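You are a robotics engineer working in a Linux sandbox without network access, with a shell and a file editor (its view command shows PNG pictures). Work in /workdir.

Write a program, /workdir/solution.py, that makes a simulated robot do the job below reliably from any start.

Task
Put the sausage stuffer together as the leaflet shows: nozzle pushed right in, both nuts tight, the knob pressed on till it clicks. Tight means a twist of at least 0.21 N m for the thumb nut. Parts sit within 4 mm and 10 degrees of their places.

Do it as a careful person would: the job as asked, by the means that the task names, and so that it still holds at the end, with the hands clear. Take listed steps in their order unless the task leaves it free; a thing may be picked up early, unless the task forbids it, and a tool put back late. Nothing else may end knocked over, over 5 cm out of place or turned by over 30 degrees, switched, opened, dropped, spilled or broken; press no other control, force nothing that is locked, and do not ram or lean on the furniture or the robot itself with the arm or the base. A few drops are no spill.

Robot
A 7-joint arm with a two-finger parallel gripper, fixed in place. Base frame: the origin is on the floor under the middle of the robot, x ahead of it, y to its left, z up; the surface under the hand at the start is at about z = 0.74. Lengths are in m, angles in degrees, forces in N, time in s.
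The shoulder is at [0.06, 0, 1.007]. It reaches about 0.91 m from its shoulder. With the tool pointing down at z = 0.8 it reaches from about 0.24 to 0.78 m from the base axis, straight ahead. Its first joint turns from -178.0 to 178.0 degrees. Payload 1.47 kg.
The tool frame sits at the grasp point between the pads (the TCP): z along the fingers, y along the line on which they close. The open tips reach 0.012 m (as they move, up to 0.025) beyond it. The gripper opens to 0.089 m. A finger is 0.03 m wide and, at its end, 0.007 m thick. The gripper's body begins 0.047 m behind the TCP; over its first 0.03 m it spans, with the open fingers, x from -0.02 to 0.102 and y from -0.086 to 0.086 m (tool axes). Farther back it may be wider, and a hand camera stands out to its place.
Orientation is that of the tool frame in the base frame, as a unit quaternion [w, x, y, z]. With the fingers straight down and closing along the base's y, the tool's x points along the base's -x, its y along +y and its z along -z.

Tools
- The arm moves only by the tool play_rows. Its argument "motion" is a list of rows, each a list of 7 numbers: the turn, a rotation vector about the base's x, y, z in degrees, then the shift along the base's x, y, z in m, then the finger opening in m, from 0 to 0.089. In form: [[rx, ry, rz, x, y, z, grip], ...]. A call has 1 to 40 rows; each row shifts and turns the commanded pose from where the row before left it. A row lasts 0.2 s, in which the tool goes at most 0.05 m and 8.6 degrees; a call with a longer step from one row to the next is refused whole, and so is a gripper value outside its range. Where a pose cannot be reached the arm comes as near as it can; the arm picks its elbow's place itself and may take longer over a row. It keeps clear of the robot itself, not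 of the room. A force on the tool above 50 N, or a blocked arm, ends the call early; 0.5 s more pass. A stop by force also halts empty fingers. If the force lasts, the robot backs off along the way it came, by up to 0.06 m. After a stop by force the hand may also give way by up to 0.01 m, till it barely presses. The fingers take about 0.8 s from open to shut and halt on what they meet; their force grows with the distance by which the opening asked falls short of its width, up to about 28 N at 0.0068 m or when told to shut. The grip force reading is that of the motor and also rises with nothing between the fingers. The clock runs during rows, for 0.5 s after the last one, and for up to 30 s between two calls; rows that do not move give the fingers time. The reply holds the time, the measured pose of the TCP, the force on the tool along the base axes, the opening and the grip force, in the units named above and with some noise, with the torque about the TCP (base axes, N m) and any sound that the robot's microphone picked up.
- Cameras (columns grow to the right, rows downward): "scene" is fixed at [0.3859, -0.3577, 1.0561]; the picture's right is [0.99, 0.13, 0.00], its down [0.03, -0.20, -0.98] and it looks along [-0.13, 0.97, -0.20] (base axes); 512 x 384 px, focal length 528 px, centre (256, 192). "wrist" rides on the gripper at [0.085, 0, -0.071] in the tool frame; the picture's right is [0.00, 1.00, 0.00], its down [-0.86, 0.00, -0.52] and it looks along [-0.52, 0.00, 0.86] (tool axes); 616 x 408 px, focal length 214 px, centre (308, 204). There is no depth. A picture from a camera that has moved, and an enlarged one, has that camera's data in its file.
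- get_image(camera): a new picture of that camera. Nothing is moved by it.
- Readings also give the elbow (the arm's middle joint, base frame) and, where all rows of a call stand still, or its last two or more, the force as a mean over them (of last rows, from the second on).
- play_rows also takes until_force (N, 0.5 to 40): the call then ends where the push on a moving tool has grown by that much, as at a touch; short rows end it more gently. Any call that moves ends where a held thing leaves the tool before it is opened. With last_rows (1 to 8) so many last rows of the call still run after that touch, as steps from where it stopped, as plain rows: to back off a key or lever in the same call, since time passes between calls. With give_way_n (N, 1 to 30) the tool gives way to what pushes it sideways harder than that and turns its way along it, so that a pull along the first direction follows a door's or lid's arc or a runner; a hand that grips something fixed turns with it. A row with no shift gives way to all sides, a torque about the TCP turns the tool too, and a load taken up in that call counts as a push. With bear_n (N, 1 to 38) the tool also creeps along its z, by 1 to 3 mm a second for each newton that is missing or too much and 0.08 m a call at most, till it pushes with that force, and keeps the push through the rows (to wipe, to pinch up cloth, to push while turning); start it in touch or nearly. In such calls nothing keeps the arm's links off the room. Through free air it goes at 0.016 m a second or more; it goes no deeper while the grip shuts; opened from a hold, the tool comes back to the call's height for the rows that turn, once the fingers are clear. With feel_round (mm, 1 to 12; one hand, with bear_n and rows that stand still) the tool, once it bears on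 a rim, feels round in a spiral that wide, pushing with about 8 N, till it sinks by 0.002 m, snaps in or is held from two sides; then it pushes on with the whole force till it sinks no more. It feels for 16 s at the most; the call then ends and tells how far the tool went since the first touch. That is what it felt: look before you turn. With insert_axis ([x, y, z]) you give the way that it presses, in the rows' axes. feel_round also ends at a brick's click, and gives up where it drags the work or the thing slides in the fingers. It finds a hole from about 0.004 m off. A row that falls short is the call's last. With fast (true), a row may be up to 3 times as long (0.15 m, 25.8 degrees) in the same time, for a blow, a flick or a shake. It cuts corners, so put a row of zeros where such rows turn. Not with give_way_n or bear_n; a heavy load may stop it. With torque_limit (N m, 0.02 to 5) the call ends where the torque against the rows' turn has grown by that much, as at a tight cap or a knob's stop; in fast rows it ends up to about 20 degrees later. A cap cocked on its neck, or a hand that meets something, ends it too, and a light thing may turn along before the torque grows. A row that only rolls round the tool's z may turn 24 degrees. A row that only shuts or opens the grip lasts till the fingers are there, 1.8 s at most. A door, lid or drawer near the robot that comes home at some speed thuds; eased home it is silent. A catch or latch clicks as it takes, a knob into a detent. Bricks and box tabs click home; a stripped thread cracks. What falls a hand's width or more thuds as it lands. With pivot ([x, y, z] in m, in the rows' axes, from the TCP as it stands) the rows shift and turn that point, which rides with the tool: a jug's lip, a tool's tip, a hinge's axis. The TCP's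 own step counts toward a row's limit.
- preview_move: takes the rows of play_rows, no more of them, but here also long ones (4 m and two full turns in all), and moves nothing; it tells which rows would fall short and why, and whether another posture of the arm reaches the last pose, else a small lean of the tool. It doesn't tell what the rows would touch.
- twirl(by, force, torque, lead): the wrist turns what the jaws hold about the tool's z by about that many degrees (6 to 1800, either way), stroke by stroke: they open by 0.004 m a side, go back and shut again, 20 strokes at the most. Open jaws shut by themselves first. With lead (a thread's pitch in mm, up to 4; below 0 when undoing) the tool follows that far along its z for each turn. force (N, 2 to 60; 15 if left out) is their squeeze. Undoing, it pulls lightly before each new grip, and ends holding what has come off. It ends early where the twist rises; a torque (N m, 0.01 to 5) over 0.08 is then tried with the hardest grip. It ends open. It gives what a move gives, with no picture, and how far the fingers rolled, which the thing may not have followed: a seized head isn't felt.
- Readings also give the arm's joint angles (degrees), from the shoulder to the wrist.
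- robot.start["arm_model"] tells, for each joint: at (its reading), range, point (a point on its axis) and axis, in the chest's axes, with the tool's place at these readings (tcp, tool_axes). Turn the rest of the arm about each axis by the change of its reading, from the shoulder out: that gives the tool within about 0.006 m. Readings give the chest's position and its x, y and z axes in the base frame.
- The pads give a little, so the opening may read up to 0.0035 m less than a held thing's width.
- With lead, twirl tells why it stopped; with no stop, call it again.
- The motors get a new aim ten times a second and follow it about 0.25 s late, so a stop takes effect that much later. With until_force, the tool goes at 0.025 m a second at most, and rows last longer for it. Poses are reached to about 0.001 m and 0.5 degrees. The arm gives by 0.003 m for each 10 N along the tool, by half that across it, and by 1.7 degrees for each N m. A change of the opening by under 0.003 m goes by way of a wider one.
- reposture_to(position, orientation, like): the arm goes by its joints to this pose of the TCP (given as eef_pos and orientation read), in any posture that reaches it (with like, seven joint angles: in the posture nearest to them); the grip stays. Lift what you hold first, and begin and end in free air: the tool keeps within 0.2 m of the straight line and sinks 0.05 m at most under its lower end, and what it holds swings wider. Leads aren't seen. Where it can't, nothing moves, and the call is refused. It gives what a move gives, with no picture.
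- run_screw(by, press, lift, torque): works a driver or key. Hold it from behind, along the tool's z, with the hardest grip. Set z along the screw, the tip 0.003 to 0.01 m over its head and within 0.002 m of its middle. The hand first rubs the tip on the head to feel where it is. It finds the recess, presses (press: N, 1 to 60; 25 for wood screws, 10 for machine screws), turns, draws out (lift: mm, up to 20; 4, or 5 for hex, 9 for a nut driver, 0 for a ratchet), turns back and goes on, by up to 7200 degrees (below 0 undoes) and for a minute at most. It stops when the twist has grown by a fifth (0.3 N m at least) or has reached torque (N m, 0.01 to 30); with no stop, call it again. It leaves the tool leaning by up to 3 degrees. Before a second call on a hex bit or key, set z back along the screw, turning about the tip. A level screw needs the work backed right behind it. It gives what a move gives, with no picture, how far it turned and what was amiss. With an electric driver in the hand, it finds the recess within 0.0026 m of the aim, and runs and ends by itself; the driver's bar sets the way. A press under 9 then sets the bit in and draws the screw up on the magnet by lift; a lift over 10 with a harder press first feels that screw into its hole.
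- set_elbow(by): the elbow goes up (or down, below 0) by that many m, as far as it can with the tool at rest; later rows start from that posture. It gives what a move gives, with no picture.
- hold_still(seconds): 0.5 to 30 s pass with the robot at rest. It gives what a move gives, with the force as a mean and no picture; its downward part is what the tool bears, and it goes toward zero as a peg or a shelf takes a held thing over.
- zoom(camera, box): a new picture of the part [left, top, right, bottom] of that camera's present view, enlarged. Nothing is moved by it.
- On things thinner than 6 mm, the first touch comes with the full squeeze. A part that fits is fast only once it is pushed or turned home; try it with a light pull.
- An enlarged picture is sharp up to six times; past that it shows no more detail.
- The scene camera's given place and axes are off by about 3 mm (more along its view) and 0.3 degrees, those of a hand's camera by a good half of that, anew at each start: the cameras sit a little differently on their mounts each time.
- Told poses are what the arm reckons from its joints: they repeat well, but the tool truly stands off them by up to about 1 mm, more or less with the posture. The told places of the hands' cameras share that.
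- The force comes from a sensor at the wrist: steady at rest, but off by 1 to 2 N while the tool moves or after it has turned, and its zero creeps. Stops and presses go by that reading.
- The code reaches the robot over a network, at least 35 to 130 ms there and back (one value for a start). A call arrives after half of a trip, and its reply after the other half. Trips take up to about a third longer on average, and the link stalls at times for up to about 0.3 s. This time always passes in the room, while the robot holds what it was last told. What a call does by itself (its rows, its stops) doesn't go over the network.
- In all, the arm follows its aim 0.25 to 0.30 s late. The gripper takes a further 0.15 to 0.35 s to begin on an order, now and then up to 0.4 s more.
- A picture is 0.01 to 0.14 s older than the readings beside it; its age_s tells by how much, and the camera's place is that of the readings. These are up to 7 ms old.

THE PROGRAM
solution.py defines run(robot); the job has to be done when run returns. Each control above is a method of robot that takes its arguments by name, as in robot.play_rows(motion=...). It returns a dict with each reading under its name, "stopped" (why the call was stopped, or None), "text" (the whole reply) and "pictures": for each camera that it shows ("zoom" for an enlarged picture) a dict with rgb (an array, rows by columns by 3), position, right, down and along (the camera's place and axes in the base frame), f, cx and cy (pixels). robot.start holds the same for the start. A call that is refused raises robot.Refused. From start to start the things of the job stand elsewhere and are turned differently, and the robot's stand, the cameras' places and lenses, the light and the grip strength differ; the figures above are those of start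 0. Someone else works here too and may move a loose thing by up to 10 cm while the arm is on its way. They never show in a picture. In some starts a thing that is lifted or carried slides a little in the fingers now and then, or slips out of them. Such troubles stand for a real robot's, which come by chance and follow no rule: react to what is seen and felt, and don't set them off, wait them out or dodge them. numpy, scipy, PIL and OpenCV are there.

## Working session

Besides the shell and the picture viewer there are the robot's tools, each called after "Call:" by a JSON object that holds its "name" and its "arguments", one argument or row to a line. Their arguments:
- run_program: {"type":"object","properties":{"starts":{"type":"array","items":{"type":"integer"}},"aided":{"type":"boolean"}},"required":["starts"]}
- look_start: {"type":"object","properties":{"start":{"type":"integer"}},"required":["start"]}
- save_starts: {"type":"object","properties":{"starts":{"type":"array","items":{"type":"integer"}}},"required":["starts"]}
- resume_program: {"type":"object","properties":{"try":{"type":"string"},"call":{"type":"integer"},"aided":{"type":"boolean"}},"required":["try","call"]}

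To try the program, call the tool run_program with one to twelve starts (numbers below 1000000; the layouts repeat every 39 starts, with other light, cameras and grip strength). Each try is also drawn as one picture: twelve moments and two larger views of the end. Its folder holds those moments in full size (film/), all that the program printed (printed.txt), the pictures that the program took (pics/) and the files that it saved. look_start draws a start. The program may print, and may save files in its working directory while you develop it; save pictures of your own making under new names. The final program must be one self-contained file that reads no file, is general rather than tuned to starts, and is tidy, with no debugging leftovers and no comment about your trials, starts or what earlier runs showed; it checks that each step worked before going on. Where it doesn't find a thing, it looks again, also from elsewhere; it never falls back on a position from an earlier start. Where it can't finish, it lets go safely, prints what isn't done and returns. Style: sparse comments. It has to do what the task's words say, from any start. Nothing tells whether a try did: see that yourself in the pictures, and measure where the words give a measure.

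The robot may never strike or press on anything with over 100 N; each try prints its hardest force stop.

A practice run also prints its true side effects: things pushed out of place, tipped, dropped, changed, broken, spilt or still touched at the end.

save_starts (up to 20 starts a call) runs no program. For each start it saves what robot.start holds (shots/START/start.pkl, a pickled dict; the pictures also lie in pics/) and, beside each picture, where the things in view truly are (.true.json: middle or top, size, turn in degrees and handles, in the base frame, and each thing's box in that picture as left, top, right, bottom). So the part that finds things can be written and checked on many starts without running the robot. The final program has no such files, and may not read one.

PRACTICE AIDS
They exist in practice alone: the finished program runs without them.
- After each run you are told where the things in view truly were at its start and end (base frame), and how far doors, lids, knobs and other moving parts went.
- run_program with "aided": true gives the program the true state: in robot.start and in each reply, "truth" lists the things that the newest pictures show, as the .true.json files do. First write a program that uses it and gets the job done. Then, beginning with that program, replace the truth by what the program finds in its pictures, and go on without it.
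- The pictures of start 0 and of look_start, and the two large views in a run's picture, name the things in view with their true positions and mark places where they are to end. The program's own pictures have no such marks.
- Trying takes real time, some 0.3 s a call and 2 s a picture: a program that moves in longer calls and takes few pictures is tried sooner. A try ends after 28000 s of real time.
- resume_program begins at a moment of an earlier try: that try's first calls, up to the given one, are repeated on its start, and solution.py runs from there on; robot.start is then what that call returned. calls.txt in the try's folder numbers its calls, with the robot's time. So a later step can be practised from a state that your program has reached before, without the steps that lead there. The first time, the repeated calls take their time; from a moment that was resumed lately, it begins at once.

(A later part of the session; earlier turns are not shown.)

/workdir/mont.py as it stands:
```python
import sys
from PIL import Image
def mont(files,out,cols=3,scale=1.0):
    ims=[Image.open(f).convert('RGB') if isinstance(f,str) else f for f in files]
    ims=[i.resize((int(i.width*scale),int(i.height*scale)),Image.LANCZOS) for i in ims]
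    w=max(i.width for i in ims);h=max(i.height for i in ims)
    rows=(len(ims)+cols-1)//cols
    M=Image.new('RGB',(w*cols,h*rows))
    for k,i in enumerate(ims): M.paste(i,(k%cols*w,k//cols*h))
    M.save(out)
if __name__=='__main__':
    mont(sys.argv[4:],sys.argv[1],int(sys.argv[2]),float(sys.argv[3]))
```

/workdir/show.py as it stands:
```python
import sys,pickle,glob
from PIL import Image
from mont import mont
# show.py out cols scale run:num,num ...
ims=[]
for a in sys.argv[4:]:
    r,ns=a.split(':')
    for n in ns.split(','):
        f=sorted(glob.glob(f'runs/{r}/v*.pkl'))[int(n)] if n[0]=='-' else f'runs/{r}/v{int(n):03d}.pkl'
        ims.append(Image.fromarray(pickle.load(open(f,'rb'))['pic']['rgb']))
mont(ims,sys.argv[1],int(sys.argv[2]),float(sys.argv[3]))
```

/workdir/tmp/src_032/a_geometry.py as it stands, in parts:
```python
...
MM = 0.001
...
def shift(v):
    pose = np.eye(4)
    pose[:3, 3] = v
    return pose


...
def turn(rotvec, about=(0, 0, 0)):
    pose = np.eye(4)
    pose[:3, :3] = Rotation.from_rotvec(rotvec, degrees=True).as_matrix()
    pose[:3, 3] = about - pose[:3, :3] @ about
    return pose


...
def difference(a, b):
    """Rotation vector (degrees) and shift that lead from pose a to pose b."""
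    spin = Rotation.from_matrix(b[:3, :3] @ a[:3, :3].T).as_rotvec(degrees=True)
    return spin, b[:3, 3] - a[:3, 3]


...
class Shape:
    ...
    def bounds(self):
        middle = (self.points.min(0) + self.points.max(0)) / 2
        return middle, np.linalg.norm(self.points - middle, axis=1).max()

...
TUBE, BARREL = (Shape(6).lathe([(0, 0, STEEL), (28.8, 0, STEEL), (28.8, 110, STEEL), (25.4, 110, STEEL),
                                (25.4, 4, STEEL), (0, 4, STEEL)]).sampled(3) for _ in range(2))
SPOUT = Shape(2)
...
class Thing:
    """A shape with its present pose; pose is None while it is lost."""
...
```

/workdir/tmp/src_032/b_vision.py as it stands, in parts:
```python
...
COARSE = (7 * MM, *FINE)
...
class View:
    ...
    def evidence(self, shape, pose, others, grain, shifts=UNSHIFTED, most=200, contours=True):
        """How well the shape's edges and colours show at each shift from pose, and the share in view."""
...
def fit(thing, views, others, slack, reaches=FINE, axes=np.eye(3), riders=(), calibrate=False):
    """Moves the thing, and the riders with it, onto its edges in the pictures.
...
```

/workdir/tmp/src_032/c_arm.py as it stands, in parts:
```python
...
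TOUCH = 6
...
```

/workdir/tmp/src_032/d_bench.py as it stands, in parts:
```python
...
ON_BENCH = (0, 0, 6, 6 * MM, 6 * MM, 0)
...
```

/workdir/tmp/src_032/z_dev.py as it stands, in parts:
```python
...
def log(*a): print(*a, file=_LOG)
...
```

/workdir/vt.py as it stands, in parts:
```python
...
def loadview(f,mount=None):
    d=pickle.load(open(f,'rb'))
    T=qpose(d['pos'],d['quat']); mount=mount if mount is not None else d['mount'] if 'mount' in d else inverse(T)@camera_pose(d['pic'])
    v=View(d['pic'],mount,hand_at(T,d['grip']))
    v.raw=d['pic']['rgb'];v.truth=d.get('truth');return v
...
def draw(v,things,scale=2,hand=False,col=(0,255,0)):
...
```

Call:
{"name": "run_program", "arguments": {
  "starts": [125,131,118,119,121,123,124,126,127,129,130,132],
  "aided": true
}}

```text
start 125: the program ran to its end; ended at 869 s after 265 calls; force stops 0; side effects: none; picture: runs/032_start125/film.png
truly, at the start (base frame, m): stuffer barrel middle [0.132, 0.625, 0.809], turned 47.0 degrees; stuffer nozzle middle [0.018, 0.669, 0.771], turned -45.0 degrees; stuffer piston middle [0.423, 0.167, 0.837], turned 48.0 degrees; stuffer crossbar middle [0.398, 0.364, 0.76], turned 135.0 degrees; stop ring middle [0.209, 0.289, 0.763], turned 46.0 degrees; thumb nut middle [0.265, 0.305, 0.763], turned 70.0 degrees; thumb nut middle [0.314, 0.182, 0.763], turned 165.0 degrees; palm knob middle [0.37, 0.213, 0.771], turned 0.0 degrees; stuffer frame middle [0.24, 0.509, 0.83], turned -45.0 degrees; long blue board middle [0.219, 0.488, 0.756], turned -45.0 degrees; sausage stuffer leaflet middle [0.445, 0.647, 0.873], turned -45.0 degrees
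truly, at the end (base frame, m): stuffer barrel middle [0.232, 0.501, 0.823], turned -46.0 degrees; stuffer nozzle middle [0.185, 0.456, 0.784], turned -45.0 degrees; stuffer piston middle [0.241, 0.509, 0.856], turned 96.0 degrees; stuffer crossbar middle [0.241, 0.509, 0.885], turned 135.0 degrees; stop ring middle [0.24, 0.509, 0.901], turned 46.0 degrees; thumb nut middle [0.195, 0.554, 0.901], turned 65.0 degrees; thumb nut middle [0.286, 0.464, 0.901], turned 173.0 degrees; palm knob middle [0.241, 0.509, 0.943], turned 59.0 degrees; stuffer frame middle [0.24, 0.509, 0.83], turned -45.0 degrees; long blue board middle [0.219, 0.488, 0.756], turned -45.0 degrees; sausage stuffer leaflet middle [0.445, 0.647, 0.873], turned -45.0 degrees
trying again: the part slipped out of the fingers
The stuffer is put together.

start 131: the program ran to its end; ended at 861 s after 256 calls; force stops 0; side effects: none; picture: runs/032_start131/film.png
truly, at the start (base frame, m): stuffer barrel middle [0.136, 0.424, 0.809], turned 136.0 degrees; stuffer nozzle middle [0.089, 0.598, 0.771], turned -45.0 degrees; stuffer piston middle [0.23, 0.383, 0.837], turned -19.0 degrees; stuffer crossbar middle [0.456, 0.292, 0.76], turned -74.0 degrees; stop ring middle [0.461, 0.409, 0.763], turned 166.0 degrees; thumb nut middle [0.297, 0.296, 0.763], turned 100.0 degrees; thumb nut middle [0.428, 0.206, 0.763], turned 53.0 degrees; palm knob middle [0.458, 0.141, 0.771], turned -121.0 degrees
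truly, at the end (base frame, m): stuffer barrel middle [0.302, 0.431, 0.823], turned -45.0 degrees; stuffer nozzle middle [0.256, 0.384, 0.784], turned -43.0 degrees; stuffer piston middle [0.31, 0.439, 0.856], turned -19.0 degrees; stuffer crossbar middle [0.311, 0.439, 0.885], turned -45.0 degrees; stop ring middle [0.311, 0.439, 0.901], turned -177.0 degrees; thumb nut middle [0.266, 0.484, 0.901], turned 106.0 degrees; thumb nut middle [0.356, 0.393, 0.901], turned 58.0 degrees; palm knob middle [0.31, 0.439, 0.943], turned -76.0 degrees; stuffer frame middle [0.311, 0.438, 0.83], turned -45.0 degrees; long blue board middle [0.29, 0.417, 0.756], turned -45.0 degrees; sausage stuffer leaflet middle [0.495, 0.601, 0.873], turned -46.0 degrees
The stuffer is put together.

start 118: the program ran to its end; ended at 858 s after 260 calls; force stops 0; side effects: none; picture: runs/032_start118/film.png
truly, at the start (base frame, m): stuffer barrel middle [0.31, 0.241, 0.809], turned 145.0 degrees; stuffer nozzle middle [0.436, 0.36, 0.771], turned -90.0 degrees; stuffer piston middle [0.372, 0.113, 0.837], turned 61.0 degrees; stuffer crossbar middle [0.535, -0.161, 0.76], turned 132.0 degrees; stop ring middle [0.28, 0.089, 0.749], turned 159.0 degrees; thumb nut middle [0.416, -0.033, 0.763], turned -112.0 degrees; thumb nut middle [0.377, -0.092, 0.763], turned 38.0 degrees; palm knob middle [0.316, -0.261, 0.771], turned 83.0 degrees; stuffer frame middle [0.48, 0.09, 0.83], turned -90.0 degrees; long blue board middle [0.45, 0.09, 0.756], turned -90.0 degrees; sausage stuffer leaflet middle [0.727, 0.074, 0.873], turned -89.0 degrees
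truly, at the end (base frame, m): stuffer barrel middle [0.468, 0.09, 0.823], turned -92.0 degrees; stuffer nozzle middle [0.402, 0.092, 0.784], turned -91.0 degrees; stuffer piston middle [0.48, 0.091, 0.856], turned 59.0 degrees; stuffer crossbar middle [0.48, 0.091, 0.885], turned 90.0 degrees; stop ring middle [0.48, 0.091, 0.901], turned 158.0 degrees; thumb nut middle [0.48, 0.154, 0.901], turned -107.0 degrees; thumb nut middle [0.48, 0.026, 0.901], turned 26.0 degrees; palm knob middle [0.48, 0.091, 0.943], turned 141.0 degrees; stuffer frame middle [0.48, 0.09, 0.83], turned -90.0 degrees; long blue board middle [0.45, 0.09, 0.756], turned -90.0 degrees; sausage stuffer leaflet middle [0.727, 0.074, 0.873], turned -89.0 degrees
The stuffer is put together.

start 119: the program ran to its end; ended at 891 s after 272 calls; force stops 0; side effects: none; picture: runs/032_start119/film.png
truly, at the start (base frame, m): stuffer barrel middle [0.364, 0.25, 0.809], turned -61.0 degrees; stuffer nozzle middle [0.436, 0.46, 0.771], turned -90.0 degrees; stuffer piston middle [0.341, 0.121, 0.837], turned 174.0 degrees; stuffer crossbar middle [0.53, 0.016, 0.76], turned 154.0 degrees; stop ring middle [0.354, 0.326, 0.763], turned -158.0 degrees; thumb nut middle [0.403, 0.066, 0.763], turned -151.0 degrees; thumb nut middle [0.311, -0.009, 0.763], turned 57.0 degrees; palm knob middle [0.348, -0.118, 0.771], turned -175.0 degrees
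truly, at the end (base frame, m): stuffer barrel middle [0.468, 0.19, 0.823], turned -89.0 degrees; stuffer nozzle middle [0.402, 0.188, 0.784], turned -88.0 degrees; stuffer piston middle [0.481, 0.191, 0.856], turned 174.0 degrees; stuffer crossbar middle [0.48, 0.19, 0.885], turned -90.0 degrees; stop ring middle [0.481, 0.19, 0.901], turned 173.0 degrees; thumb nut middle [0.48, 0.254, 0.901], turned -162.0 degrees; thumb nut middle [0.48, 0.126, 0.901], turned 49.0 degrees; palm knob middle [0.481, 0.191, 0.943], turned -130.0 degrees; stuffer frame middle [0.48, 0.19, 0.83], turned -90.0 degrees; long blue board middle [0.45, 0.19, 0.756], turned -90.0 degrees; sausage stuffer leaflet middle [0.72, 0.19, 0.873], turned -90.0 degrees
The stuffer is put together.

start 121: the program ran to its end; ended at 1082 s after 351 calls; force stops 0; side effects: none; picture: runs/032_start121/film.png
truly, at the start (base frame, m): stuffer barrel middle [0.275, 0.678, 0.809], turned -20.0 degrees; stuffer nozzle middle [0.124, 0.704, 0.771], turned -45.0 degrees; stuffer piston middle [0.219, 0.503, 0.837], turned -100.0 degrees; stuffer crossbar middle [0.569, 0.262, 0.76], turned -10.0 degrees; stop ring middle [0.322, 0.412, 0.763], turned -102.0 degrees; thumb nut middle [0.36, 0.325, 0.763], turned 81.0 degrees; thumb nut middle [0.431, 0.34, 0.763], turned 31.0 degrees; palm knob middle [0.447, 0.24, 0.771], turned 28.0 degrees; stuffer frame middle [0.346, 0.544, 0.83], turned -45.0 degrees; long blue board middle [0.325, 0.523, 0.756], turned -45.0 degrees
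truly, at the end (base frame, m): stuffer barrel middle [0.338, 0.536, 0.823], turned -45.0 degrees; stuffer nozzle middle [0.292, 0.49, 0.784], turned -30.0 degrees; stuffer piston middle [0.346, 0.545, 0.856], turned -115.0 degrees; stuffer crossbar middle [0.345, 0.544, 0.885], turned -45.0 degrees; stop ring middle [0.346, 0.545, 0.901], turned -57.0 degrees; thumb nut middle [0.301, 0.59, 0.901], turned 69.0 degrees; thumb nut middle [0.392, 0.499, 0.901], turned 19.0 degrees; palm knob middle [0.346, 0.545, 0.943], turned 48.0 degrees; stuffer frame middle [0.346, 0.544, 0.83], turned -45.0 degrees; long blue board middle [0.325, 0.523, 0.756], turned -45.0 degrees; sausage stuffer leaflet middle [0.516, 0.714, 0.873], turned -45.0 degrees
trying again: the nozzle could not be taken where it lay
trying again: the nozzle is not to be seen in its place
trying again: the part slipped out of the fingers
The stuffer is put together.

start 123: the program ran to its end; ended at 809 s after 239 calls; force stops 0; side effects: none; picture: runs/032_start123/film.png
truly, at the start (base frame, m): stuffer barrel middle [0.113, 0.461, 0.809], turned 66.0 degrees; stuffer nozzle middle [0.124, 0.634, 0.771], turned -45.0 degrees; stuffer piston middle [0.608, 0.369, 0.837], turned -12.0 degrees; stuffer crossbar middle [0.554, 0.256, 0.76], turned 145.0 degrees; stop ring middle [0.238, 0.467, 0.763], turned 30.0 degrees; thumb nut middle [0.338, 0.276, 0.763], turned 10.0 degrees; thumb nut middle [0.405, 0.248, 0.763], turned -64.0 degrees; palm knob middle [0.493, 0.114, 0.771], turned -89.0 degrees; stuffer frame middle [0.346, 0.474, 0.83], turned -45.0 degrees; long blue board middle [0.325, 0.453, 0.756], turned -45.0 degrees
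truly, at the end (base frame, m): stuffer barrel middle [0.338, 0.466, 0.823], turned -45.0 degrees; stuffer nozzle middle [0.292, 0.42, 0.784], turned -44.0 degrees; stuffer piston middle [0.347, 0.474, 0.856], turned 17.0 degrees; stuffer crossbar middle [0.347, 0.475, 0.885], turned 135.0 degrees; stop ring middle [0.346, 0.474, 0.901], turned -150.0 degrees; thumb nut middle [0.392, 0.428, 0.901], turned -18.0 degrees; thumb nut middle [0.301, 0.519, 0.901], turned -57.0 degrees; palm knob middle [0.347, 0.474, 0.943], turned -45.0 degrees; stuffer frame middle [0.347, 0.474, 0.83], turned -45.0 degrees; long blue board middle [0.325, 0.453, 0.756], turned -45.0 degrees; sausage stuffer leaflet middle [0.516, 0.643, 0.873], turned -45.0 degrees
The stuffer is put together.

start 124: the program ran to its end; ended at 842 s after 245 calls; force stops 0; side effects: none; picture: runs/032_start124/film.png
truly, at the start (base frame, m): stuffer barrel middle [0.137, 0.397, 0.809], turned 17.0 degrees; stuffer nozzle middle [0.054, 0.634, 0.771], turned -45.0 degrees; stuffer piston middle [0.258, 0.258, 0.837], turned 113.0 degrees; stuffer crossbar middle [0.513, 0.18, 0.76], turned 35.0 degrees; stop ring middle [0.293, 0.614, 0.763], turned 37.0 degrees; thumb nut middle [0.26, 0.358, 0.763], turned -123.0 degrees; thumb nut middle [0.325, 0.218, 0.763], turned 72.0 degrees; palm knob middle [0.358, 0.151, 0.771], turned -106.0 degrees; stuffer frame middle [0.276, 0.474, 0.83], turned -45.0 degrees; long blue board middle [0.255, 0.453, 0.756], turned -45.0 degrees
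truly, at the end (base frame, m): stuffer barrel middle [0.267, 0.466, 0.823], turned -46.0 degrees; stuffer nozzle middle [0.22, 0.421, 0.784], turned -45.0 degrees; stuffer piston middle [0.276, 0.474, 0.856], turned 127.0 degrees; stuffer crossbar middle [0.276, 0.474, 0.885], turned 135.0 degrees; stop ring middle [0.275, 0.474, 0.901], turned 20.0 degrees; thumb nut middle [0.321, 0.429, 0.901], turned -141.0 degrees; thumb nut middle [0.23, 0.519, 0.901], turned 73.0 degrees; palm knob middle [0.276, 0.474, 0.943], turned -62.0 degrees; stuffer frame middle [0.276, 0.474, 0.83], turned -45.0 degrees; long blue board middle [0.255, 0.453, 0.756], turned -45.0 degrees; sausage stuffer leaflet middle [0.478, 0.623, 0.873], turned -47.0 degrees
The stuffer is put together.

start 126: the program ran to its end; ended at 893 s after 290 calls; force stops 0; side effects: none; picture: runs/032_start126/film.png
truly, at the start (base frame, m): stuffer barrel middle [0.24, 0.572, 0.809], turned -20.0 degrees; stuffer nozzle middle [0.089, 0.598, 0.771], turned -45.0 degrees; stuffer piston middle [0.206, 0.308, 0.837], turned -148.0 degrees; stuffer crossbar middle [0.474, 0.332, 0.76], turned 76.0 degrees; stop ring middle [0.245, 0.35, 0.763], turned 147.0 degrees; thumb nut middle [0.26, 0.247, 0.763], turned 176.0 degrees; thumb nut middle [0.359, 0.226, 0.763], turned -3.0 degrees; palm knob middle [0.411, 0.093, 0.771], turned -50.0 degrees; stuffer frame middle [0.311, 0.438, 0.83], turned -45.0 degrees; long blue board middle [0.29, 0.417, 0.756], turned -45.0 degrees; sausage stuffer leaflet middle [0.481, 0.608, 0.873], turned -45.0 degrees
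truly, at the end (base frame, m): stuffer barrel middle [0.303, 0.43, 0.823], turned -45.0 degrees; stuffer nozzle middle [0.257, 0.384, 0.784], turned -44.0 degrees; stuffer piston middle [0.311, 0.439, 0.856], turned -149.0 degrees; stuffer crossbar middle [0.311, 0.439, 0.885], turned 135.0 degrees; stop ring middle [0.312, 0.438, 0.901], turned 86.0 degrees; thumb nut middle [0.356, 0.393, 0.901], turned 155.0 degrees; thumb nut middle [0.266, 0.484, 0.901], turned 1.0 degrees; palm knob middle [0.311, 0.439, 0.943], turned -7.0 degrees; stuffer frame middle [0.311, 0.438, 0.83], turned -45.0 degrees; long blue board middle [0.29, 0.417, 0.756], turned -45.0 degrees; sausage stuffer leaflet middle [0.481, 0.608, 0.873], turned -45.0 degrees
The stuffer is put together.

start 127: the program ran to its end; ended at 805 s after 231 calls; force stops 0; side effects: none; picture: runs/032_start127/film.png
truly, at the start (base frame, m): stuffer barrel middle [0.524, 0.285, 0.809], turned -65.0 degrees; stuffer nozzle middle [0.436, 0.41, 0.771], turned -90.0 degrees; stuffer piston middle [0.463, -0.059, 0.837], turned -82.0 degrees; stuffer crossbar middle [0.315, -0.047, 0.76], turned -80.0 degrees; stop ring middle [0.585, 0.18, 0.763], turned -155.0 degrees; thumb nut middle [0.39, -0.01, 0.763], turned -90.0 degrees; thumb nut middle [0.404, -0.055, 0.763], turned -80.0 degrees; palm knob middle [0.414, -0.147, 0.771], turned -108.0 degrees; stuffer frame middle [0.48, 0.14, 0.83], turned -90.0 degrees; long blue board middle [0.45, 0.14, 0.756], turned -90.0 degrees; sausage stuffer leaflet middle [0.72, 0.127, 0.873], turned -90.0 degrees
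truly, at the end (base frame, m): stuffer barrel middle [0.468, 0.14, 0.823], turned -90.0 degrees; stuffer nozzle middle [0.402, 0.14, 0.784], turned -89.0 degrees; stuffer piston middle [0.48, 0.14, 0.856], turned -53.0 degrees; stuffer crossbar middle [0.479, 0.14, 0.885], turned -90.0 degrees; stop ring middle [0.48, 0.14, 0.901], turned -100.0 degrees; thumb nut middle [0.479, 0.204, 0.901], turned -83.0 degrees; thumb nut middle [0.479, 0.076, 0.901], turned -45.0 degrees; palm knob middle [0.48, 0.14, 0.943], turned -64.0 degrees; stuffer frame middle [0.479, 0.14, 0.83], turned -90.0 degrees; long blue board middle [0.45, 0.14, 0.756], turned -90.0 degrees; sausage stuffer leaflet middle [0.72, 0.127, 0.873], turned -90.0 degrees
The stuffer is put together.

start 129: the program ran to its end; ended at 803 s after 278 calls; force stops 0; side effects: none; picture: runs/032_start129/film.png
truly, at the start (base frame, m): stuffer barrel middle [0.308, -0.003, 0.809], turned -162.0 degrees; stuffer nozzle middle [0.436, 0.31, 0.771], turned -90.0 degrees; stuffer piston middle [0.315, -0.118, 0.837], turned -109.0 degrees; stuffer crossbar middle [0.513, -0.213, 0.76], turned 174.0 degrees; stop ring middle [0.306, 0.219, 0.763], turned 159.0 degrees; thumb nut middle [0.379, -0.13, 0.763], turned -176.0 degrees; thumb nut middle [0.314, -0.185, 0.763], turned 155.0 degrees; palm knob middle [0.353, -0.259, 0.771], turned 116.0 degrees; stuffer frame middle [0.48, 0.04, 0.83], turned -90.0 degrees; sausage stuffer leaflet middle [0.72, 0.04, 0.873], turned -90.0 degrees; long blue board middle [0.45, 0.04, 0.756], turned -90.0 degrees
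truly, at the end (base frame, m): stuffer barrel middle [0.475, 0.045, 0.826], turned -127.0 degrees; stuffer nozzle middle [0.395, 0.224, 0.765], turned -174.0 degrees; stuffer piston middle [0.315, -0.118, 0.837], turned -109.0 degrees; stuffer crossbar middle [0.513, -0.213, 0.76], turned 174.0 degrees; stop ring middle [0.306, 0.219, 0.763], turned 159.0 degrees; thumb nut middle [0.379, -0.13, 0.763], turned -176.0 degrees; thumb nut middle [0.314, -0.185, 0.763], turned 155.0 degrees; palm knob middle [0.353, -0.259, 0.771], turned 116.0 degrees; stuffer frame middle [0.48, 0.04, 0.83], turned -90.0 degrees; long blue board middle [0.45, 0.04, 0.756], turned -90.0 degrees; sausage stuffer leaflet middle [0.72, 0.04, 0.873], turned -90.0 degrees
trying again: the nozzle does not sit right
trying again: the nozzle does not sit right
trying again: the nozzle could not be taken where it lay
trying again: the nozzle does not sit right
trying again: the nozzle does not sit right
trying again: the nozzle could not be taken where it lay
trying again: the nozzle does not sit right
trying again: the nozzle could not be taken where it lay
Stopped: a step went wrong too often. Not done: nozzle pushed in, piston in the barrel, crossbar on the posts, first nut tight, second nut tight, stop ring on the rod, knob clicked on, last check of the nozzle

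start 130: the program ran to its end; ended at 793 s after 238 calls; force stops 0; side effects: none; picture: runs/032_start130/film.png
truly, at the start (base frame, m): stuffer barrel middle [0.275, 0.608, 0.809], turned -20.0 degrees; stuffer nozzle middle [0.124, 0.634, 0.771], turned -45.0 degrees; stuffer piston middle [0.444, 0.287, 0.837], turned 57.0 degrees; stuffer crossbar middle [0.609, 0.282, 0.76], turned -43.0 degrees; stop ring middle [0.471, 0.421, 0.763], turned -91.0 degrees; thumb nut middle [0.291, 0.361, 0.763], turned -84.0 degrees; thumb nut middle [0.403, 0.231, 0.763], turned 66.0 degrees; palm knob middle [0.515, 0.214, 0.771], turned -33.0 degrees; stuffer frame middle [0.346, 0.474, 0.83], turned -45.0 degrees; long blue board middle [0.325, 0.453, 0.756], turned -45.0 degrees; sausage stuffer leaflet middle [0.577, 0.599, 0.873], turned -45.0 degrees
truly, at the end (base frame, m): stuffer barrel middle [0.339, 0.465, 0.823], turned -45.0 degrees; stuffer nozzle middle [0.293, 0.418, 0.784], turned -43.0 degrees; stuffer piston middle [0.347, 0.473, 0.856], turned 84.0 degrees; stuffer crossbar middle [0.347, 0.474, 0.885], turned -45.0 degrees; stop ring middle [0.347, 0.473, 0.901], turned -30.0 degrees; thumb nut middle [0.392, 0.428, 0.901], turned -171.0 degrees; thumb nut middle [0.301, 0.519, 0.901], turned 66.0 degrees; palm knob middle [0.347, 0.473, 0.943], turned -3.0 degrees; stuffer frame middle [0.346, 0.474, 0.83], turned -45.0 degrees; long blue board middle [0.325, 0.453, 0.756], turned -45.0 degrees; sausage stuffer leaflet middle [0.577, 0.599, 0.873], turned -45.0 degrees
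The stuffer is put together.

start 132: the program ran to its end; ended at 902 s after 281 calls; force stops 0; side effects: none; picture: runs/032_start132/film.png
truly, at the start (base frame, m): stuffer barrel middle [0.181, 0.409, 0.809], turned 5.0 degrees; stuffer nozzle middle [0.124, 0.634, 0.771], turned -45.0 degrees; stuffer piston middle [0.263, 0.325, 0.837], turned 115.0 degrees; stuffer crossbar middle [0.564, 0.267, 0.76], turned -84.0 degrees; stop ring middle [0.288, 0.411, 0.763], turned -16.0 degrees; thumb nut middle [0.31, 0.26, 0.763], turned -140.0 degrees; thumb nut middle [0.383, 0.187, 0.763], turned -59.0 degrees; palm knob middle [0.428, 0.151, 0.771], turned 45.0 degrees
truly, at the end (base frame, m): stuffer barrel middle [0.338, 0.465, 0.823], turned -45.0 degrees; stuffer nozzle middle [0.292, 0.419, 0.784], turned -44.0 degrees; stuffer piston middle [0.347, 0.474, 0.856], turned 115.0 degrees; stuffer crossbar middle [0.347, 0.474, 0.885], turned -45.0 degrees; stop ring middle [0.347, 0.474, 0.901], turned -136.0 degrees; thumb nut middle [0.301, 0.519, 0.901], turned -147.0 degrees; thumb nut middle [0.392, 0.428, 0.901], turned -82.0 degrees; palm knob middle [0.347, 0.474, 0.943], turned 91.0 degrees; stuffer frame middle [0.347, 0.474, 0.83], turned -45.0 degrees; long blue board middle [0.325, 0.453, 0.756], turned -45.0 degrees; sausage stuffer leaflet middle [0.516, 0.643, 0.873], turned -45.0 degrees
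The stuffer is put together.
```

```bash
cd /workdir; cat > lg.sh <<'E'
#!/bin/sh
# sh lg.sh RUN_startS 'from regex' 'to regex'
awk -v a="$2" -v b="$3" '$0 ~ a {p=1} b != "" && $0 ~ b {if (p) exit} p' runs/$1/log.txt | sed 's/stopped in row \([0-9]*\): the force on the tool changed.*/TOUCH r\1/; s/ q=\[[^]]*\]//; s/ pic wrist f=[0-9]* look<.*/ pic/' | cut -c1-190
E
sh lg.sh 032_start129 'frame found' '#100 ' | grep -v "overlook\|candidate 0.[6-9]"
```

```text
   @ frame found 0.71 mount [ 83.8  -0.6 -66.1] c=[480.9  40.4 830.5] tilt=0.0 yaw=-90.1 ERR=[0.9 0.4 0.5] true tilt=0 yaw=-90.0
  #11 pic
  #13 pic
  #15 pic
   @ barrel candidate 0.51 c=[309.6  -1.8 809. ] tilt=0.0 yaw=-161.4 ERR=[1.6 1.2 0. ] true tilt=0 yaw=-162.0
  #16 raise_elbow<travel<views_round t=65/260 p=[0.4149, 0.2962, 1.0494] F=[-2.7, 0.9, 3.7] g=0.0888  out of reach, approached as far as the arm can: row 1
  #17 raise_elbow<travel<views_round t=66/262 p=[0.4148, 0.2962, 1.0496] F=[-2.7, 0.8, 3.7] g=0.0888  out of reach, approached as far as the arm can: row 1
  #18 go<travel<views_round t=71/265 p=[0.3128, -0.0121, 0.9751] F=[-1.9, 0.7, 2.2] g=0.0888 
  #19 pic
  #20 go<travel<views_round t=77/271 p=[0.313, -0.0124, 0.9749] F=[-1.9, 0.9, 2.3] g=0.0888 
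  #21 pic
   @ barrel studied 0.52 c=[305.   -2.4 809. ] tilt=0.0 yaw=-139.6 ERR=[-3.   0.6 -0. ] true tilt=0 yaw=-162.0
  #22 go<travel<views_round t=94/332 p=[0.3157, -0.1167, 0.9751] F=[-2.1, 0.7, 2.8] g=0.0888 
  #23 pic
  #24 raise_elbow<travel<views_round t=96/335 p=[0.3158, -0.1171, 0.9755] F=[-2.3, 0.7, 2.6] g=0.0888  out of reach, approached as far as the arm can: row 1
  #25 go<travel<views_round t=101/339 p=[0.3161, -0.1166, 0.9751] F=[-1.4, 0.4, 2.2] g=0.0888 
  #26 pic
   @ piston studied 0.68 c=[ 316.1 -116.1  835.8] tilt=0.4 yaw=-0.0 ERR=[ 1.1  1.9 -1.2] true tilt=0 yaw=-109.0
   @ stop ring candidate 0.55 c=[306.8 219.9 762.9] tilt=0.0 yaw=0.0 ERR=[ 0.8  0.9 -0.1] true tilt=0 yaw=159.0
  #27 go<travel<views_round t=112/354 p=[0.3063, 0.2204, 0.975] F=[-2.0, 0.5, 2.9] g=0.0888 
  #28 pic
  #29 raise_elbow<travel<views_round t=113/357 p=[0.3062, 0.2202, 0.9747] F=[-2.3, 0.7, 2.8] g=0.0888  out of reach, approached as far as the arm can: row 1
  #30 go<travel<views_round t=119/364 p=[0.3065, 0.22, 0.9749] F=[-1.3, 0.1, 1.6] g=0.0888 
  #31 pic
   @ stop ring studied 0.89 c=[306.5 220.6 761.2] tilt=3.1 yaw=-97.6 ERR=[ 0.5  1.6 -1.8] true tilt=0 yaw=159.0
  #32 go<travel<views_round t=127/377 p=[0.3147, -0.1832, 0.975] F=[-2.3, 0.8, 3.0] g=0.0888 
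  #33 pic
  #34 raise_elbow<travel<views_round t=128/381 p=[0.3149, -0.1837, 0.9749] F=[-2.2, 0.8, 2.8] g=0.0888  out of reach, approached as far as the arm can: row 1
  #35 go<travel<views_round t=133/385 p=[0.3147, -0.1839, 0.9753] F=[-1.4, 0.7, 1.5] g=0.0888 
  #36 pic
   @ second nut studied 0.78 c=[ 316.2 -184.7  760.7] tilt=6.9 yaw=140.7 ERR=[ 2.2  0.3 -2.3] true tilt=0 yaw=155.0
  #37 go<travel<take t=142/398 p=[0.3118, -0.0109, 0.9001] F=[-2.1, 0.7, 3.2] g=0.0781 
  #38 pic
   @ barrel refit 0.44 moved 1.3 c=[305.6  -3.6 809. ] tilt=0.0 yaw=-137.8 ERR=[-2.4 -0.6 -0. ] true tilt=0 yaw=-162.0
  #39 pic
  #40 take<carry<bring t=143/403 p=[0.3132, -0.0114, 0.9001] F=[-2.4, 0.7, 2.9] g=0.0781 
  #41 feel<take<carry t=147/407 p=[0.3129, -0.0116, 0.8451] F=[-0.2, 0.2, -0.1] g=0.0781 
  #42 grip<take<carry t=149/411 p=[0.3132, -0.0115, 0.8453] F=[0.3, 0.2, 0.3] g=0.0568 
  #43 pic
   @ barrel gripped, 109 edges c=[305.5  -3.4 809. ] tilt=0.2 yaw=-137.8 ERR=[-2.5 -1.4 -0. ] true tilt=0 yaw=-161.0
  #44 nudge<lift<carry t=151/416 p=[0.313, -0.0116, 0.8757] F=[0.2, 0.1, -2.2] g=0.0568 
  #45 pic
   hold barrel 0.93 [-0.  0. -0.] [0. 0. 0.]
   @ barrel held c=[305.3  -3.5 839.3] tilt=0.3 yaw=-137.8 ERR=[-2.7 -1.5  0.3] true tilt=0 yaw=-161.0
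  #46 go<travel<insert t=157/428 p=[0.4806, 0.0407, 0.8981] F=[0.7, 0.0, -2.9] g=0.0568 
  #47 pic
   hold barrel 0.64 [ 0. -0. -0.] [ 0. -0.  0.]
   @ barrel held c=[469.4  40.4 861.8] tilt=0.2 yaw=-89.8 ERR=[ 0.4 -3.6  0.8] true tilt=0 yaw=-113.0
  #48 pic
   @ frame assembly 0.72 0.49 c=[480.8  40.4 830.5] tilt=0.0 yaw=-89.8 ERR=[0.8 0.4 0.5] true tilt=0 yaw=-90.0
   @ frame as base c=[480.8  40.4 830.5] tilt=0.0 yaw=-89.8 ERR=[0.8 0.4 0.5] true tilt=0 yaw=-90.0
  #49 place_exactly<insert<carry t=159/432 p=[0.4805, 0.0412, 0.8774] F=[0.6, -0.1, -2.9] g=0.0568 
  #50 feel<slide_in<insert t=161/436 p=[0.481, 0.0404, 0.8646] F=[0.0, 0.1, -2.0] g=0.0563 TOUCH r10
   short barrel 5.3
  #51 slide_in<insert<carry t=178/475 p=[0.4822, 0.0394, 0.8605] F=[1.1, 0.6, 4.3] g=0.0563  the tool went since the first touch: [0.0009, -0.0014, -0.0038]
  #52 feel<slide_in<insert t=180/479 p=[0.4819, 0.0392, 0.8606] F=[2.1, 0.4, -2.5] g=0.0563 TOUCH r3
   short barrel 1.3
  #53 pic
   hold barrel 0.77 [-0.1  0.3  4.5] [-0.4  0.1 -1.4]
   @ barrel held c=[469.9  38.9 825.9] tilt=1.6 yaw=-90.4 ERR=[-0.1 -3.1  0.9] true tilt=3 yaw=-108.0
  #54 grip<release<carry t=182/486 p=[0.4806, 0.0385, 0.8603] F=[0.0, 0.0, 0.1] g=0.0771 
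  #55 nudge<release<carry t=184/487 p=[0.481, 0.0391, 0.9145] F=[0.1, -0.1, -0.2] g=0.0771 
  #56 go<travel<views_round t=186/489 p=[0.4689, 0.0389, 0.9745] F=[0.3, -0.4, -0.1] g=0.0771 
  #57 grip<views_round<verify t=188/490 p=[0.4689, 0.0389, 0.9745] F=[0.4, -0.3, -0.2] g=0.088 
  #58 pic
  #59 go<travel<views_round t=195/495 p=[0.4688, 0.0389, 0.975] F=[0.0, -0.1, 0.2] g=0.0883 
  #60 pic
   @ frame assembly 0.75 0.56 c=[480.8  40.6 830.5] tilt=0.0 yaw=-90.2 ERR=[0.8 0.6 0.5] true tilt=0 yaw=-90.0
   verify barrel [1.4 0.7 0.9] [ 1.2  0.5 -0.1] 0.47
   @ barrel verified c=[471.3  39.6 823. ] tilt=1.6 yaw=-89.4 ERR=[ 1.3 -3.4 -2. ] true tilt=3 yaw=-107.0
   @ barrel seated c=[471.3  39.4 823. ] tilt=0.0 yaw=-91.2 ERR=[ 1.3 -3.6 -2. ] true tilt=3 yaw=-107.0
STEP nozzle pushed in
  #61 go<travel<take t=205/506 p=[0.4294, 0.31, 0.8687] F=[1.1, -0.6, -2.0] g=0.0344 
  #62 go<travel<take t=206/507 p=[0.429, 0.3097, 0.8333] F=[1.1, -0.4, -1.4] g=0.0344 
  #63 pic
   @ nozzle refit 0.86 moved 3.2 c=[436.7 309.1 770.8] tilt=89.4 yaw=-90.1 ERR=[ 0.7 -0.9 -0.2] true tilt=90 yaw=-90.0
  #64 pic
  #65 take<carry<bring t=208/511 p=[0.4294, 0.3089, 0.8292] F=[1.8, -0.2, -1.4] g=0.0344 
  #66 feel<take<carry t=211/513 p=[0.4298, 0.3089, 0.7831] F=[-0.1, -0.5, 0.8] g=0.0344 
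  #67 grip<take<carry t=212/516 p=[0.4298, 0.3092, 0.7836] F=[-0.5, 0.7, 1.3] g=0.0189 
  #68 pic
   @ nozzle gripped, 59 edges c=[436.7 309.1 770.8] tilt=89.4 yaw=-89.7 ERR=[ 0.7 -0.9 -0.2] true tilt=90 yaw=-90.0
  #69 nudge<lift<carry t=214/520 p=[0.4297, 0.3091, 0.8131] F=[-0.2, -0.3, 0.1] g=0.0189 
  #70 pic
   hold nozzle 1.0 [-0.  0. -0.] [ 0. -0.  0.]
   @ nozzle held c=[436.6 309.  800.3] tilt=89.5 yaw=-89.7 ERR=[ 0.6 -1.  -0.7] true tilt=90 yaw=-90.0
  #71 go<travel<insert t=222/531 p=[0.3634, 0.0416, 0.8101] F=[-0.3, -0.6, -0.1] g=0.0189 
  #72 pic
   hold nozzle 0.97 [ 0.  0. -0.] [-0.  0.  0.]
   @ nozzle held c=[370.6  41.2 797.5] tilt=90.5 yaw=-91.0 ERR=[ 0.6  0.2 -0.5] true tilt=91 yaw=-91.0
  #73 pic
   @ barrel as base c=[471.3  39.5 823. ] tilt=0.0 yaw=-91.2 ERR=[ 1.3 -3.5 -2. ] true tilt=3 yaw=-107.0
  #74 place_exactly<insert<carry t=223/534 p=[0.375, 0.0413, 0.7996] F=[-0.1, -0.4, -0.3] g=0.0189 
  #75 place_exactly<insert<carry t=224/536 p=[0.3758, 0.0415, 0.8002] F=[-1.1, -0.3, -0.2] g=0.0189 
  #76 feel<slide_in<insert t=226/540 p=[0.377, 0.0414, 0.7999] F=[-1.4, 0.0, -0.1] g=0.0189 TOUCH r6
   short nozzle 21.2
  #77 slide_in<insert<carry t=237/562 p=[0.3971, 0.0339, 0.8032] F=[-1.1, -0.1, 0.0] g=0.0189 stopped in row 2: it sank and bears again, or is held from two sides;  the tool went since the f
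  #78 feel<slide_in<insert t=239/566 p=[0.3969, 0.0335, 0.8026] F=[-1.3, -0.1, 0.4] g=0.0189 TOUCH r5
   short nozzle 1.1
  #79 pic
   hold nozzle 0.98 [-0.  -2.2 -0.2] [-0.3  0.1 -1.3]
   @ nozzle held c=[404.1  32.9 789.6] tilt=92.9 yaw=-92.7 ERR=[ 0.1 -0.1 -1.4] true tilt=94 yaw=-92.0
  #80 grip<release<carry t=241/572 p=[0.397, 0.0334, 0.8038] F=[0.2, -0.3, 0.3] g=0.0392 
  #81 nudge<release<carry t=243/574 p=[0.3972, 0.0342, 0.8455] F=[-0.1, -0.2, -0.2] g=0.0392 
  #82 go<travel<views_round t=246/576 p=[0.4109, 0.0333, 0.9753] F=[-1.4, 0.2, 1.4] g=0.0392 
  #83 grip<views_round<verify t=248/577 p=[0.4108, 0.0335, 0.9758] F=[-1.3, 0.1, 1.5] g=0.0877 
  #84 pic
  #85 go<travel<views_round t=255/583 p=[0.4106, 0.0334, 0.9757] F=[-1.6, 0.2, 2.1] g=0.0877 
  #86 pic
   @ frame assembly 0.62 0.13 c=[481.2  40.7 830.5] tilt=0.0 yaw=-90.2 ERR=[1.2 0.7 0.5] true tilt=0 yaw=-90.0
   verify nozzle [ -0.9 -11.4  -3.3] [ 0.9 -9.5 -9.9] 0.56
   @ nozzle verified c=[407.7  33.9 769.5] tilt=101.4 yaw=-94.6 ERR=[ 5.7 -0.1 -0.5] true tilt=101 yaw=-91.0
  #87 nudge<withdraw<attempt t=257/587 p=[0.4109, 0.033, 1.0607] F=[-1.3, 0.2, 2.2] g=0.0877 
  #88 raise_elbow<travel<take t=259/589 p=[0.4109, 0.0333, 1.0608] F=[-1.3, 0.6, 1.6] g=0.0877  out of reach, approached as far as the arm can: row 1
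  #89 go<travel<take t=268/595 p=[0.3958, 0.0329, 0.9042] F=[0.1, 0.1, 0.4] g=0.0392 
  #90 go<travel<take t=269/596 p=[0.3964, 0.0335, 0.8331] F=[0.3, 0.1, 0.2] g=0.0392 
  #91 pic
   @ nozzle refit 0.81 moved 6.2 c=[401.8  34.6 767.7] tilt=101.6 yaw=-94.6 ERR=[-0.2  0.6 -2.3] true tilt=101 yaw=-91.0
  #92 pic
  #93 take<carry<bring t=271/599 p=[0.3963, 0.0335, 0.8316] F=[0.2, 0.0, 0.5] g=0.0392 
  #94 feel<take<carry t=274/602 p=[0.3966, 0.0329, 0.784] F=[-0.3, 0.0, -0.4] g=0.0392 
  #95 grip<take<carry t=276/604 p=[0.3961, 0.034, 0.784] F=[-0.1, 0.0, -0.4] g=0.0189 
  #96 pic
   @ nozzle gripped, 62 edges c=[401.7  33.5 767.7] tilt=101.6 yaw=-94.9 ERR=[-0.3  0.5 -2.3] true tilt=102 yaw=-91.0
  #97 nudge<lift<carry t=278/607 p=[0.3963, 0.0334, 0.8141] F=[0.2, -0.2, -0.4] g=0.0189 
  #98 pic
   hold nozzle 0.89 [ 0.  0. -0.] [ 0. -0.  0.]
   @ nozzle held c=[401.9  32.9 797.8] tilt=101.6 yaw=-94.9 ERR=[-0.1  0.9 -2.2] true tilt=102 yaw=-91.0
  #99 go<travel<insert t=283/616 p=[0.3712, 0.0397, 0.8149] F=[-0.2, 0.1, -0.3] g=0.0189 
```

```bash
cd /workdir && export OMP_NUM_THREADS=1 PYTHONPATH=.:$PYTHONPATH && python3 show.py tmp/a.png 3 0.85 032_start129:19,21,38,43,58,60; grep -h "frame found" runs/03[12]_*/log.txt | cut -c1-120
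```

```text
   @ frame found 0.72 mount [ 83.3   0.2 -69.3] c=[346.5 544.3 830.5] tilt=0.0 yaw=-45.1 ERR=[0.5 0.3 0.5] true tilt=0 y
   @ frame found 0.75 mount [ 82.7   1.5 -66.3] c=[382.1 579.7 830.5] tilt=0.0 yaw=-44.9 ERR=[ 0.1 -0.3  0.5] true tilt=
   @ frame found 0.73 mount [ 86.8  -2.8 -73.7] c=[630.1  90.2 830.5] tilt=0.0 yaw=-89.7 ERR=[0.1 0.2 0.5] true tilt=0 y
   @ frame found 0.73 mount [ 84.7   0.3 -73.1] c=[240.4 509.6 830.5] tilt=0.0 yaw=-45.0 ERR=[0.4 0.6 0.5] true tilt=0 y
   @ frame found 0.72 mount [ 85.5   0.4 -73.5] c=[430.   90.5 830.5] tilt=0.0 yaw=-89.7 ERR=[-0.   0.5  0.5] true tilt=
   @ frame found 0.73 mount [ 84.6  -0.3 -72.6] c=[312.2 438.4 830.5] tilt=0.0 yaw=-45.0 ERR=[1.2 0.4 0.5] true tilt=0 y
   @ frame found 0.75 mount [ 85.2  -0.6 -71.8] c=[429.7  90.3 830.5] tilt=0.0 yaw=-89.9 ERR=[-0.3  0.3  0.5] true tilt=
   @ frame found 0.76 mount [ 86.9   0.6 -70.2] c=[480.   40.5 830.5] tilt=0.0 yaw=-89.8 ERR=[-0.   0.5  0.5] true tilt=
   @ frame found 0.75 mount [ 86.8   1.4 -73.7] c=[480.1  90.5 830.5] tilt=0.0 yaw=-89.9 ERR=[0.1 0.5 0.5] true tilt=0 y
   @ frame found 0.73 mount [ 85.3  -0.6 -71. ] c=[345.7 473.4 830.5] tilt=0.0 yaw=-44.9 ERR=[-0.3 -0.6  0.5] true tilt=
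   @ frame found 0.76 mount [ 84.5   1.8 -70.8] c=[480.3 189.9 830.5] tilt=0.0 yaw=-90.2 ERR=[ 0.3 -0.1  0.5] true tilt=
   @ frame found 0.74 mount [ 82.8  -0.3 -68.9] c=[430.1 139.8 830.5] tilt=0.0 yaw=-90.0 ERR=[ 0.1 -0.2  0.5] true tilt=
   @ frame found 0.73 mount [ 84.3   1.2 -68.8] c=[481.2  91.  830.5] tilt=0.0 yaw=-90.1 ERR=[1.2 1.  0.5] true tilt=0 y
   @ frame found 0.75 mount [ 86.1   1.  -70.8] c=[480.1 190.  830.5] tilt=0.0 yaw=-89.9 ERR=[0.1 0.  0.5] true tilt=0 y
   @ frame found 0.73 mount [ 84.5   1.1 -70.6] c=[346.5 543.1 830.5] tilt=0.0 yaw=-45.0 ERR=[ 0.5 -0.9  0.5] true tilt=
   @ frame found 0.73 mount [ 83.6   0.5 -70.4] c=[346.  474.  830.5] tilt=0.0 yaw=-44.8 ERR=[-0.   0.   0.5] true tilt=
   @ frame found 0.73 mount [ 84.7  -0.1 -68.4] c=[275.9 474.3 830.5] tilt=0.0 yaw=-45.1 ERR=[-0.1  0.3  0.5] true tilt=
   @ frame found 0.72 mount [ 84.7   0.3 -73.3] c=[240.5 509.6 830.5] tilt=0.0 yaw=-45.0 ERR=[0.5 0.6 0.5] true tilt=0 y
   @ frame found 0.75 mount [ 87.5   0.4 -75.7] c=[311.1 437.6 830.5] tilt=0.0 yaw=-45.1 ERR=[ 0.1 -0.4  0.5] true tilt=
   @ frame found 0.73 mount [ 84.9   0.1 -71.1] c=[480.2 140.2 830.5] tilt=0.0 yaw=-90.1 ERR=[0.2 0.2 0.5] true tilt=0 y
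   @ frame found 0.71 mount [ 83.8  -0.6 -66.1] c=[480.9  40.4 830.5] tilt=0.0 yaw=-90.1 ERR=[0.9 0.4 0.5] true tilt=0 y
   @ frame found 0.73 mount [ 88.   -0.1 -71.1] c=[346.1 474.  830.5] tilt=0.0 yaw=-45.2 ERR=[0.1 0.  0.5] true tilt=0 y
   @ frame found 0.74 mount [ 84.7  -0.2 -72.5] c=[312.1 438.5 830.5] tilt=0.0 yaw=-44.9 ERR=[1.1 0.5 0.5] true tilt=0 y
   @ frame found 0.74 mount [ 83.9   0.5 -72. ] c=[346.2 473.4 830.5] tilt=0.0 yaw=-45.0 ERR=[ 0.2 -0.6  0.5] true tilt=
```

View /workdir/tmp/a.png

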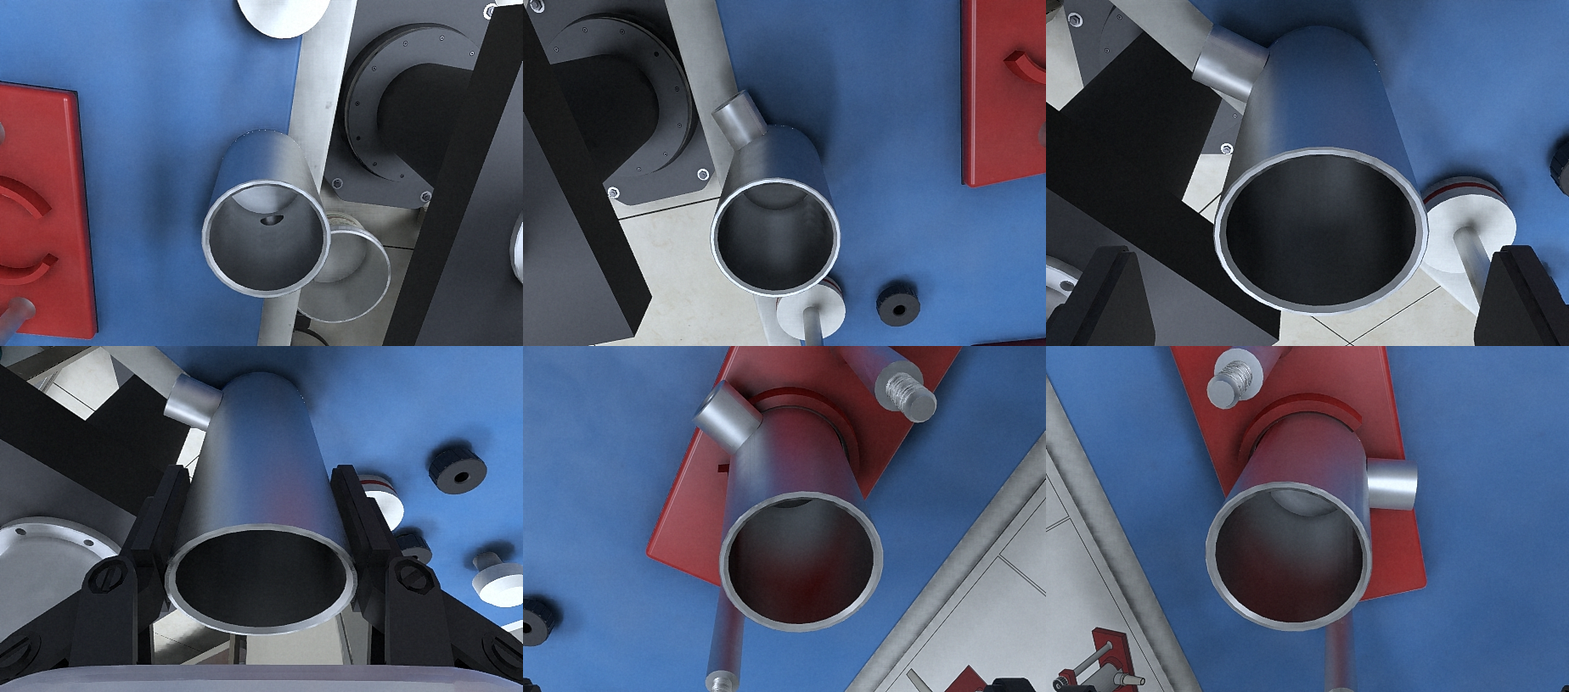

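```bash
cd /workdir && export OMP_NUM_THREADS=1 PYTHONPATH=.:$PYTHONPATH && cat > tmp/t5.py <<'E'
from vt import *
D='runs/032_start129'; ims=[]
for ns in ((19,21),(38,),(58,60)):
    vs=[loadview(f'{D}/v{n:03d}.pkl') for n in ns]
    t=[t for t in vs[-1].truth if 'barrel' in t['name']][0]
    pose=shift(t['centre'])@turn(Z*t['yaw'])@shift(-BARREL.bounds[0])
    tube=Thing('t',TUBE,pose); fit(tube,vs,[],ON_BENCH,COARSE)
    print(ns,np.round(difference(pose,tube.pose)[1]*1000,1), np.round(difference(pose,tube.pose)[0],1))
    for spin in range(-32,33,4):
        p=tube.pose@turn(Z*spin)
        print('  ',spin,*['| e%.2f c%.2f s%.2f  e%.2f'%(*[float(np.ravel(x)[0]) for x in v.evidence(SPOUT,p,[tube],0.7*MM)], v.evidence(SPOUT,p,[tube],1.5*MM)[0][0]) for v in vs])
    for v in vs: ims.append(draw(v,[Thing('b',BARREL,tube.pose)],1.2))
mont(ims,'tmp/a.png',3)
E
python3 tmp/t5.py
```

```text
(19, 21) [1.7 0.1 0. ] [ 0.  0. -0.]
   -32 | e0.00 c0.00 s0.00  e0.00 | e0.15 c0.12 s1.00  e0.19
   -28 | e0.00 c0.00 s0.00  e0.00 | e0.15 c0.22 s1.00  e0.23
   -24 | e0.00 c0.00 s0.00  e0.00 | e0.16 c0.33 s0.97  e0.18
   -20 | e0.00 c0.00 s0.00  e0.00 | e0.13 c0.44 s0.97  e0.15
   -16 | e0.00 c0.00 s0.00  e0.00 | e0.13 c0.53 s0.97  e0.20
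   -12 | e0.00 c0.00 s0.00  e0.00 | e0.13 c0.63 s0.96  e0.21
   -8 | e0.00 c0.00 s0.00  e0.00 | e0.28 c0.73 s0.97  e0.37
   -4 | e0.00 c0.00 s0.00  e0.00 | e0.26 c0.86 s0.99  e0.22
   0 | e0.00 c0.00 s0.00  e0.00 | e0.36 c0.98 s1.00  e0.36
   4 | e0.00 c0.00 s0.00  e0.00 | e0.18 c1.00 s0.99  e0.33
   8 | e0.00 c0.00 s0.00  e0.00 | e0.08 c1.00 s0.97  e0.19
   12 | e0.00 c0.00 s0.00  e0.00 | e0.14 c1.00 s0.96  e0.26
   16 | e0.00 c0.00 s0.00  e0.00 | e0.22 c1.00 s0.97  e0.31
   20 | e0.00 c0.00 s0.00  e0.00 | e0.25 c1.00 s0.97  e0.30
   24 | e0.00 c0.00 s0.00  e0.00 | e0.38 c1.00 s0.97  e0.40
   28 | e0.00 c0.00 s0.00  e0.00 | e0.22 c1.00 s1.00  e0.28
   32 | e0.22 c1.00 s0.12  e0.41 | e0.24 c1.00 s1.00  e0.29
(38,) [1.8 1.8 0. ] [ 0.  0. -0.]
   -32 | e0.19 c0.14 s0.67  e0.28
   -28 | e0.25 c0.22 s0.72  e0.34
   -24 | e0.20 c0.33 s0.75  e0.19
   -20 | e0.12 c0.44 s0.80  e0.13
   -16 | e0.23 c0.52 s0.89  e0.22
   -12 | e0.26 c0.58 s0.96  e0.26
   -8 | e0.30 c0.68 s0.97  e0.37
   -4 | e0.44 c0.78 s0.98  e0.37
   0 | e0.60 c0.86 s1.00  e0.48
   4 | e0.33 c0.99 s0.97  e0.38
   8 | e0.27 c1.00 s0.85  e0.35
   12 | e0.10 c1.00 s0.74  e0.15
   16 | e0.15 c1.00 s0.72  e0.17
   20 | e0.14 c1.00 s0.68  e0.18
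   24 | e0.20 c1.00 s0.67  e0.16
   28 | e0.27 c1.00 s0.64  e0.27
   32 | e0.29 c1.00 s0.61  e0.35
(58, 60) [ 1.6 -0.2  0. ] [ 0.  0. -0.]
   -32 | e0.16 c0.20 s1.00  e0.24 | e0.07 c0.21 s0.39  e0.23
   -28 | e0.25 c0.28 s1.00  e0.27 | e0.25 c0.35 s0.42  e0.29
   -24 | e0.18 c0.41 s0.97  e0.19 | e0.18 c0.48 s0.47  e0.24
   -20 | e0.20 c0.52 s0.97  e0.18 | e0.16 c0.54 s0.49  e0.17
   -16 | e0.17 c0.59 s0.97  e0.19 | e0.26 c0.63 s0.55  e0.29
   -12 | e0.24 c0.69 s0.96  e0.31 | e0.33 c0.73 s0.61  e0.44
   -8 | e0.40 c0.78 s0.97  e0.49 | e0.32 c0.82 s0.61  e0.46
   -4 | e0.33 c0.81 s0.99  e0.36 | e0.23 c0.93 s0.64  e0.48
   0 | e0.29 c0.94 s1.00  e0.33 | e0.31 c0.95 s0.66  e0.45
   4 | e0.32 c0.87 s0.99  e0.28 | e0.24 c0.78 s0.67  e0.25
   8 | e0.30 c0.78 s0.97  e0.34 | e0.17 c0.73 s0.70  e0.37
   12 | e0.39 c0.69 s0.96  e0.51 | e0.19 c0.65 s0.72  e0.30
   16 | e0.56 c0.60 s0.97  e0.63 | e0.10 c0.55 s0.85  e0.21
   20 | e0.50 c0.52 s0.97  e0.55 | e0.20 c0.50 s0.93  e0.32
   24 | e0.51 c0.43 s0.97  e0.54 | e0.35 c0.43 s0.97  e0.43
   28 | e0.47 c0.34 s1.00  e0.56 | e0.36 c0.32 s1.00  e0.47
   32 | e0.36 c0.25 s1.00  e0.50 | e0.29 c0.26 s1.00  e0.39
```

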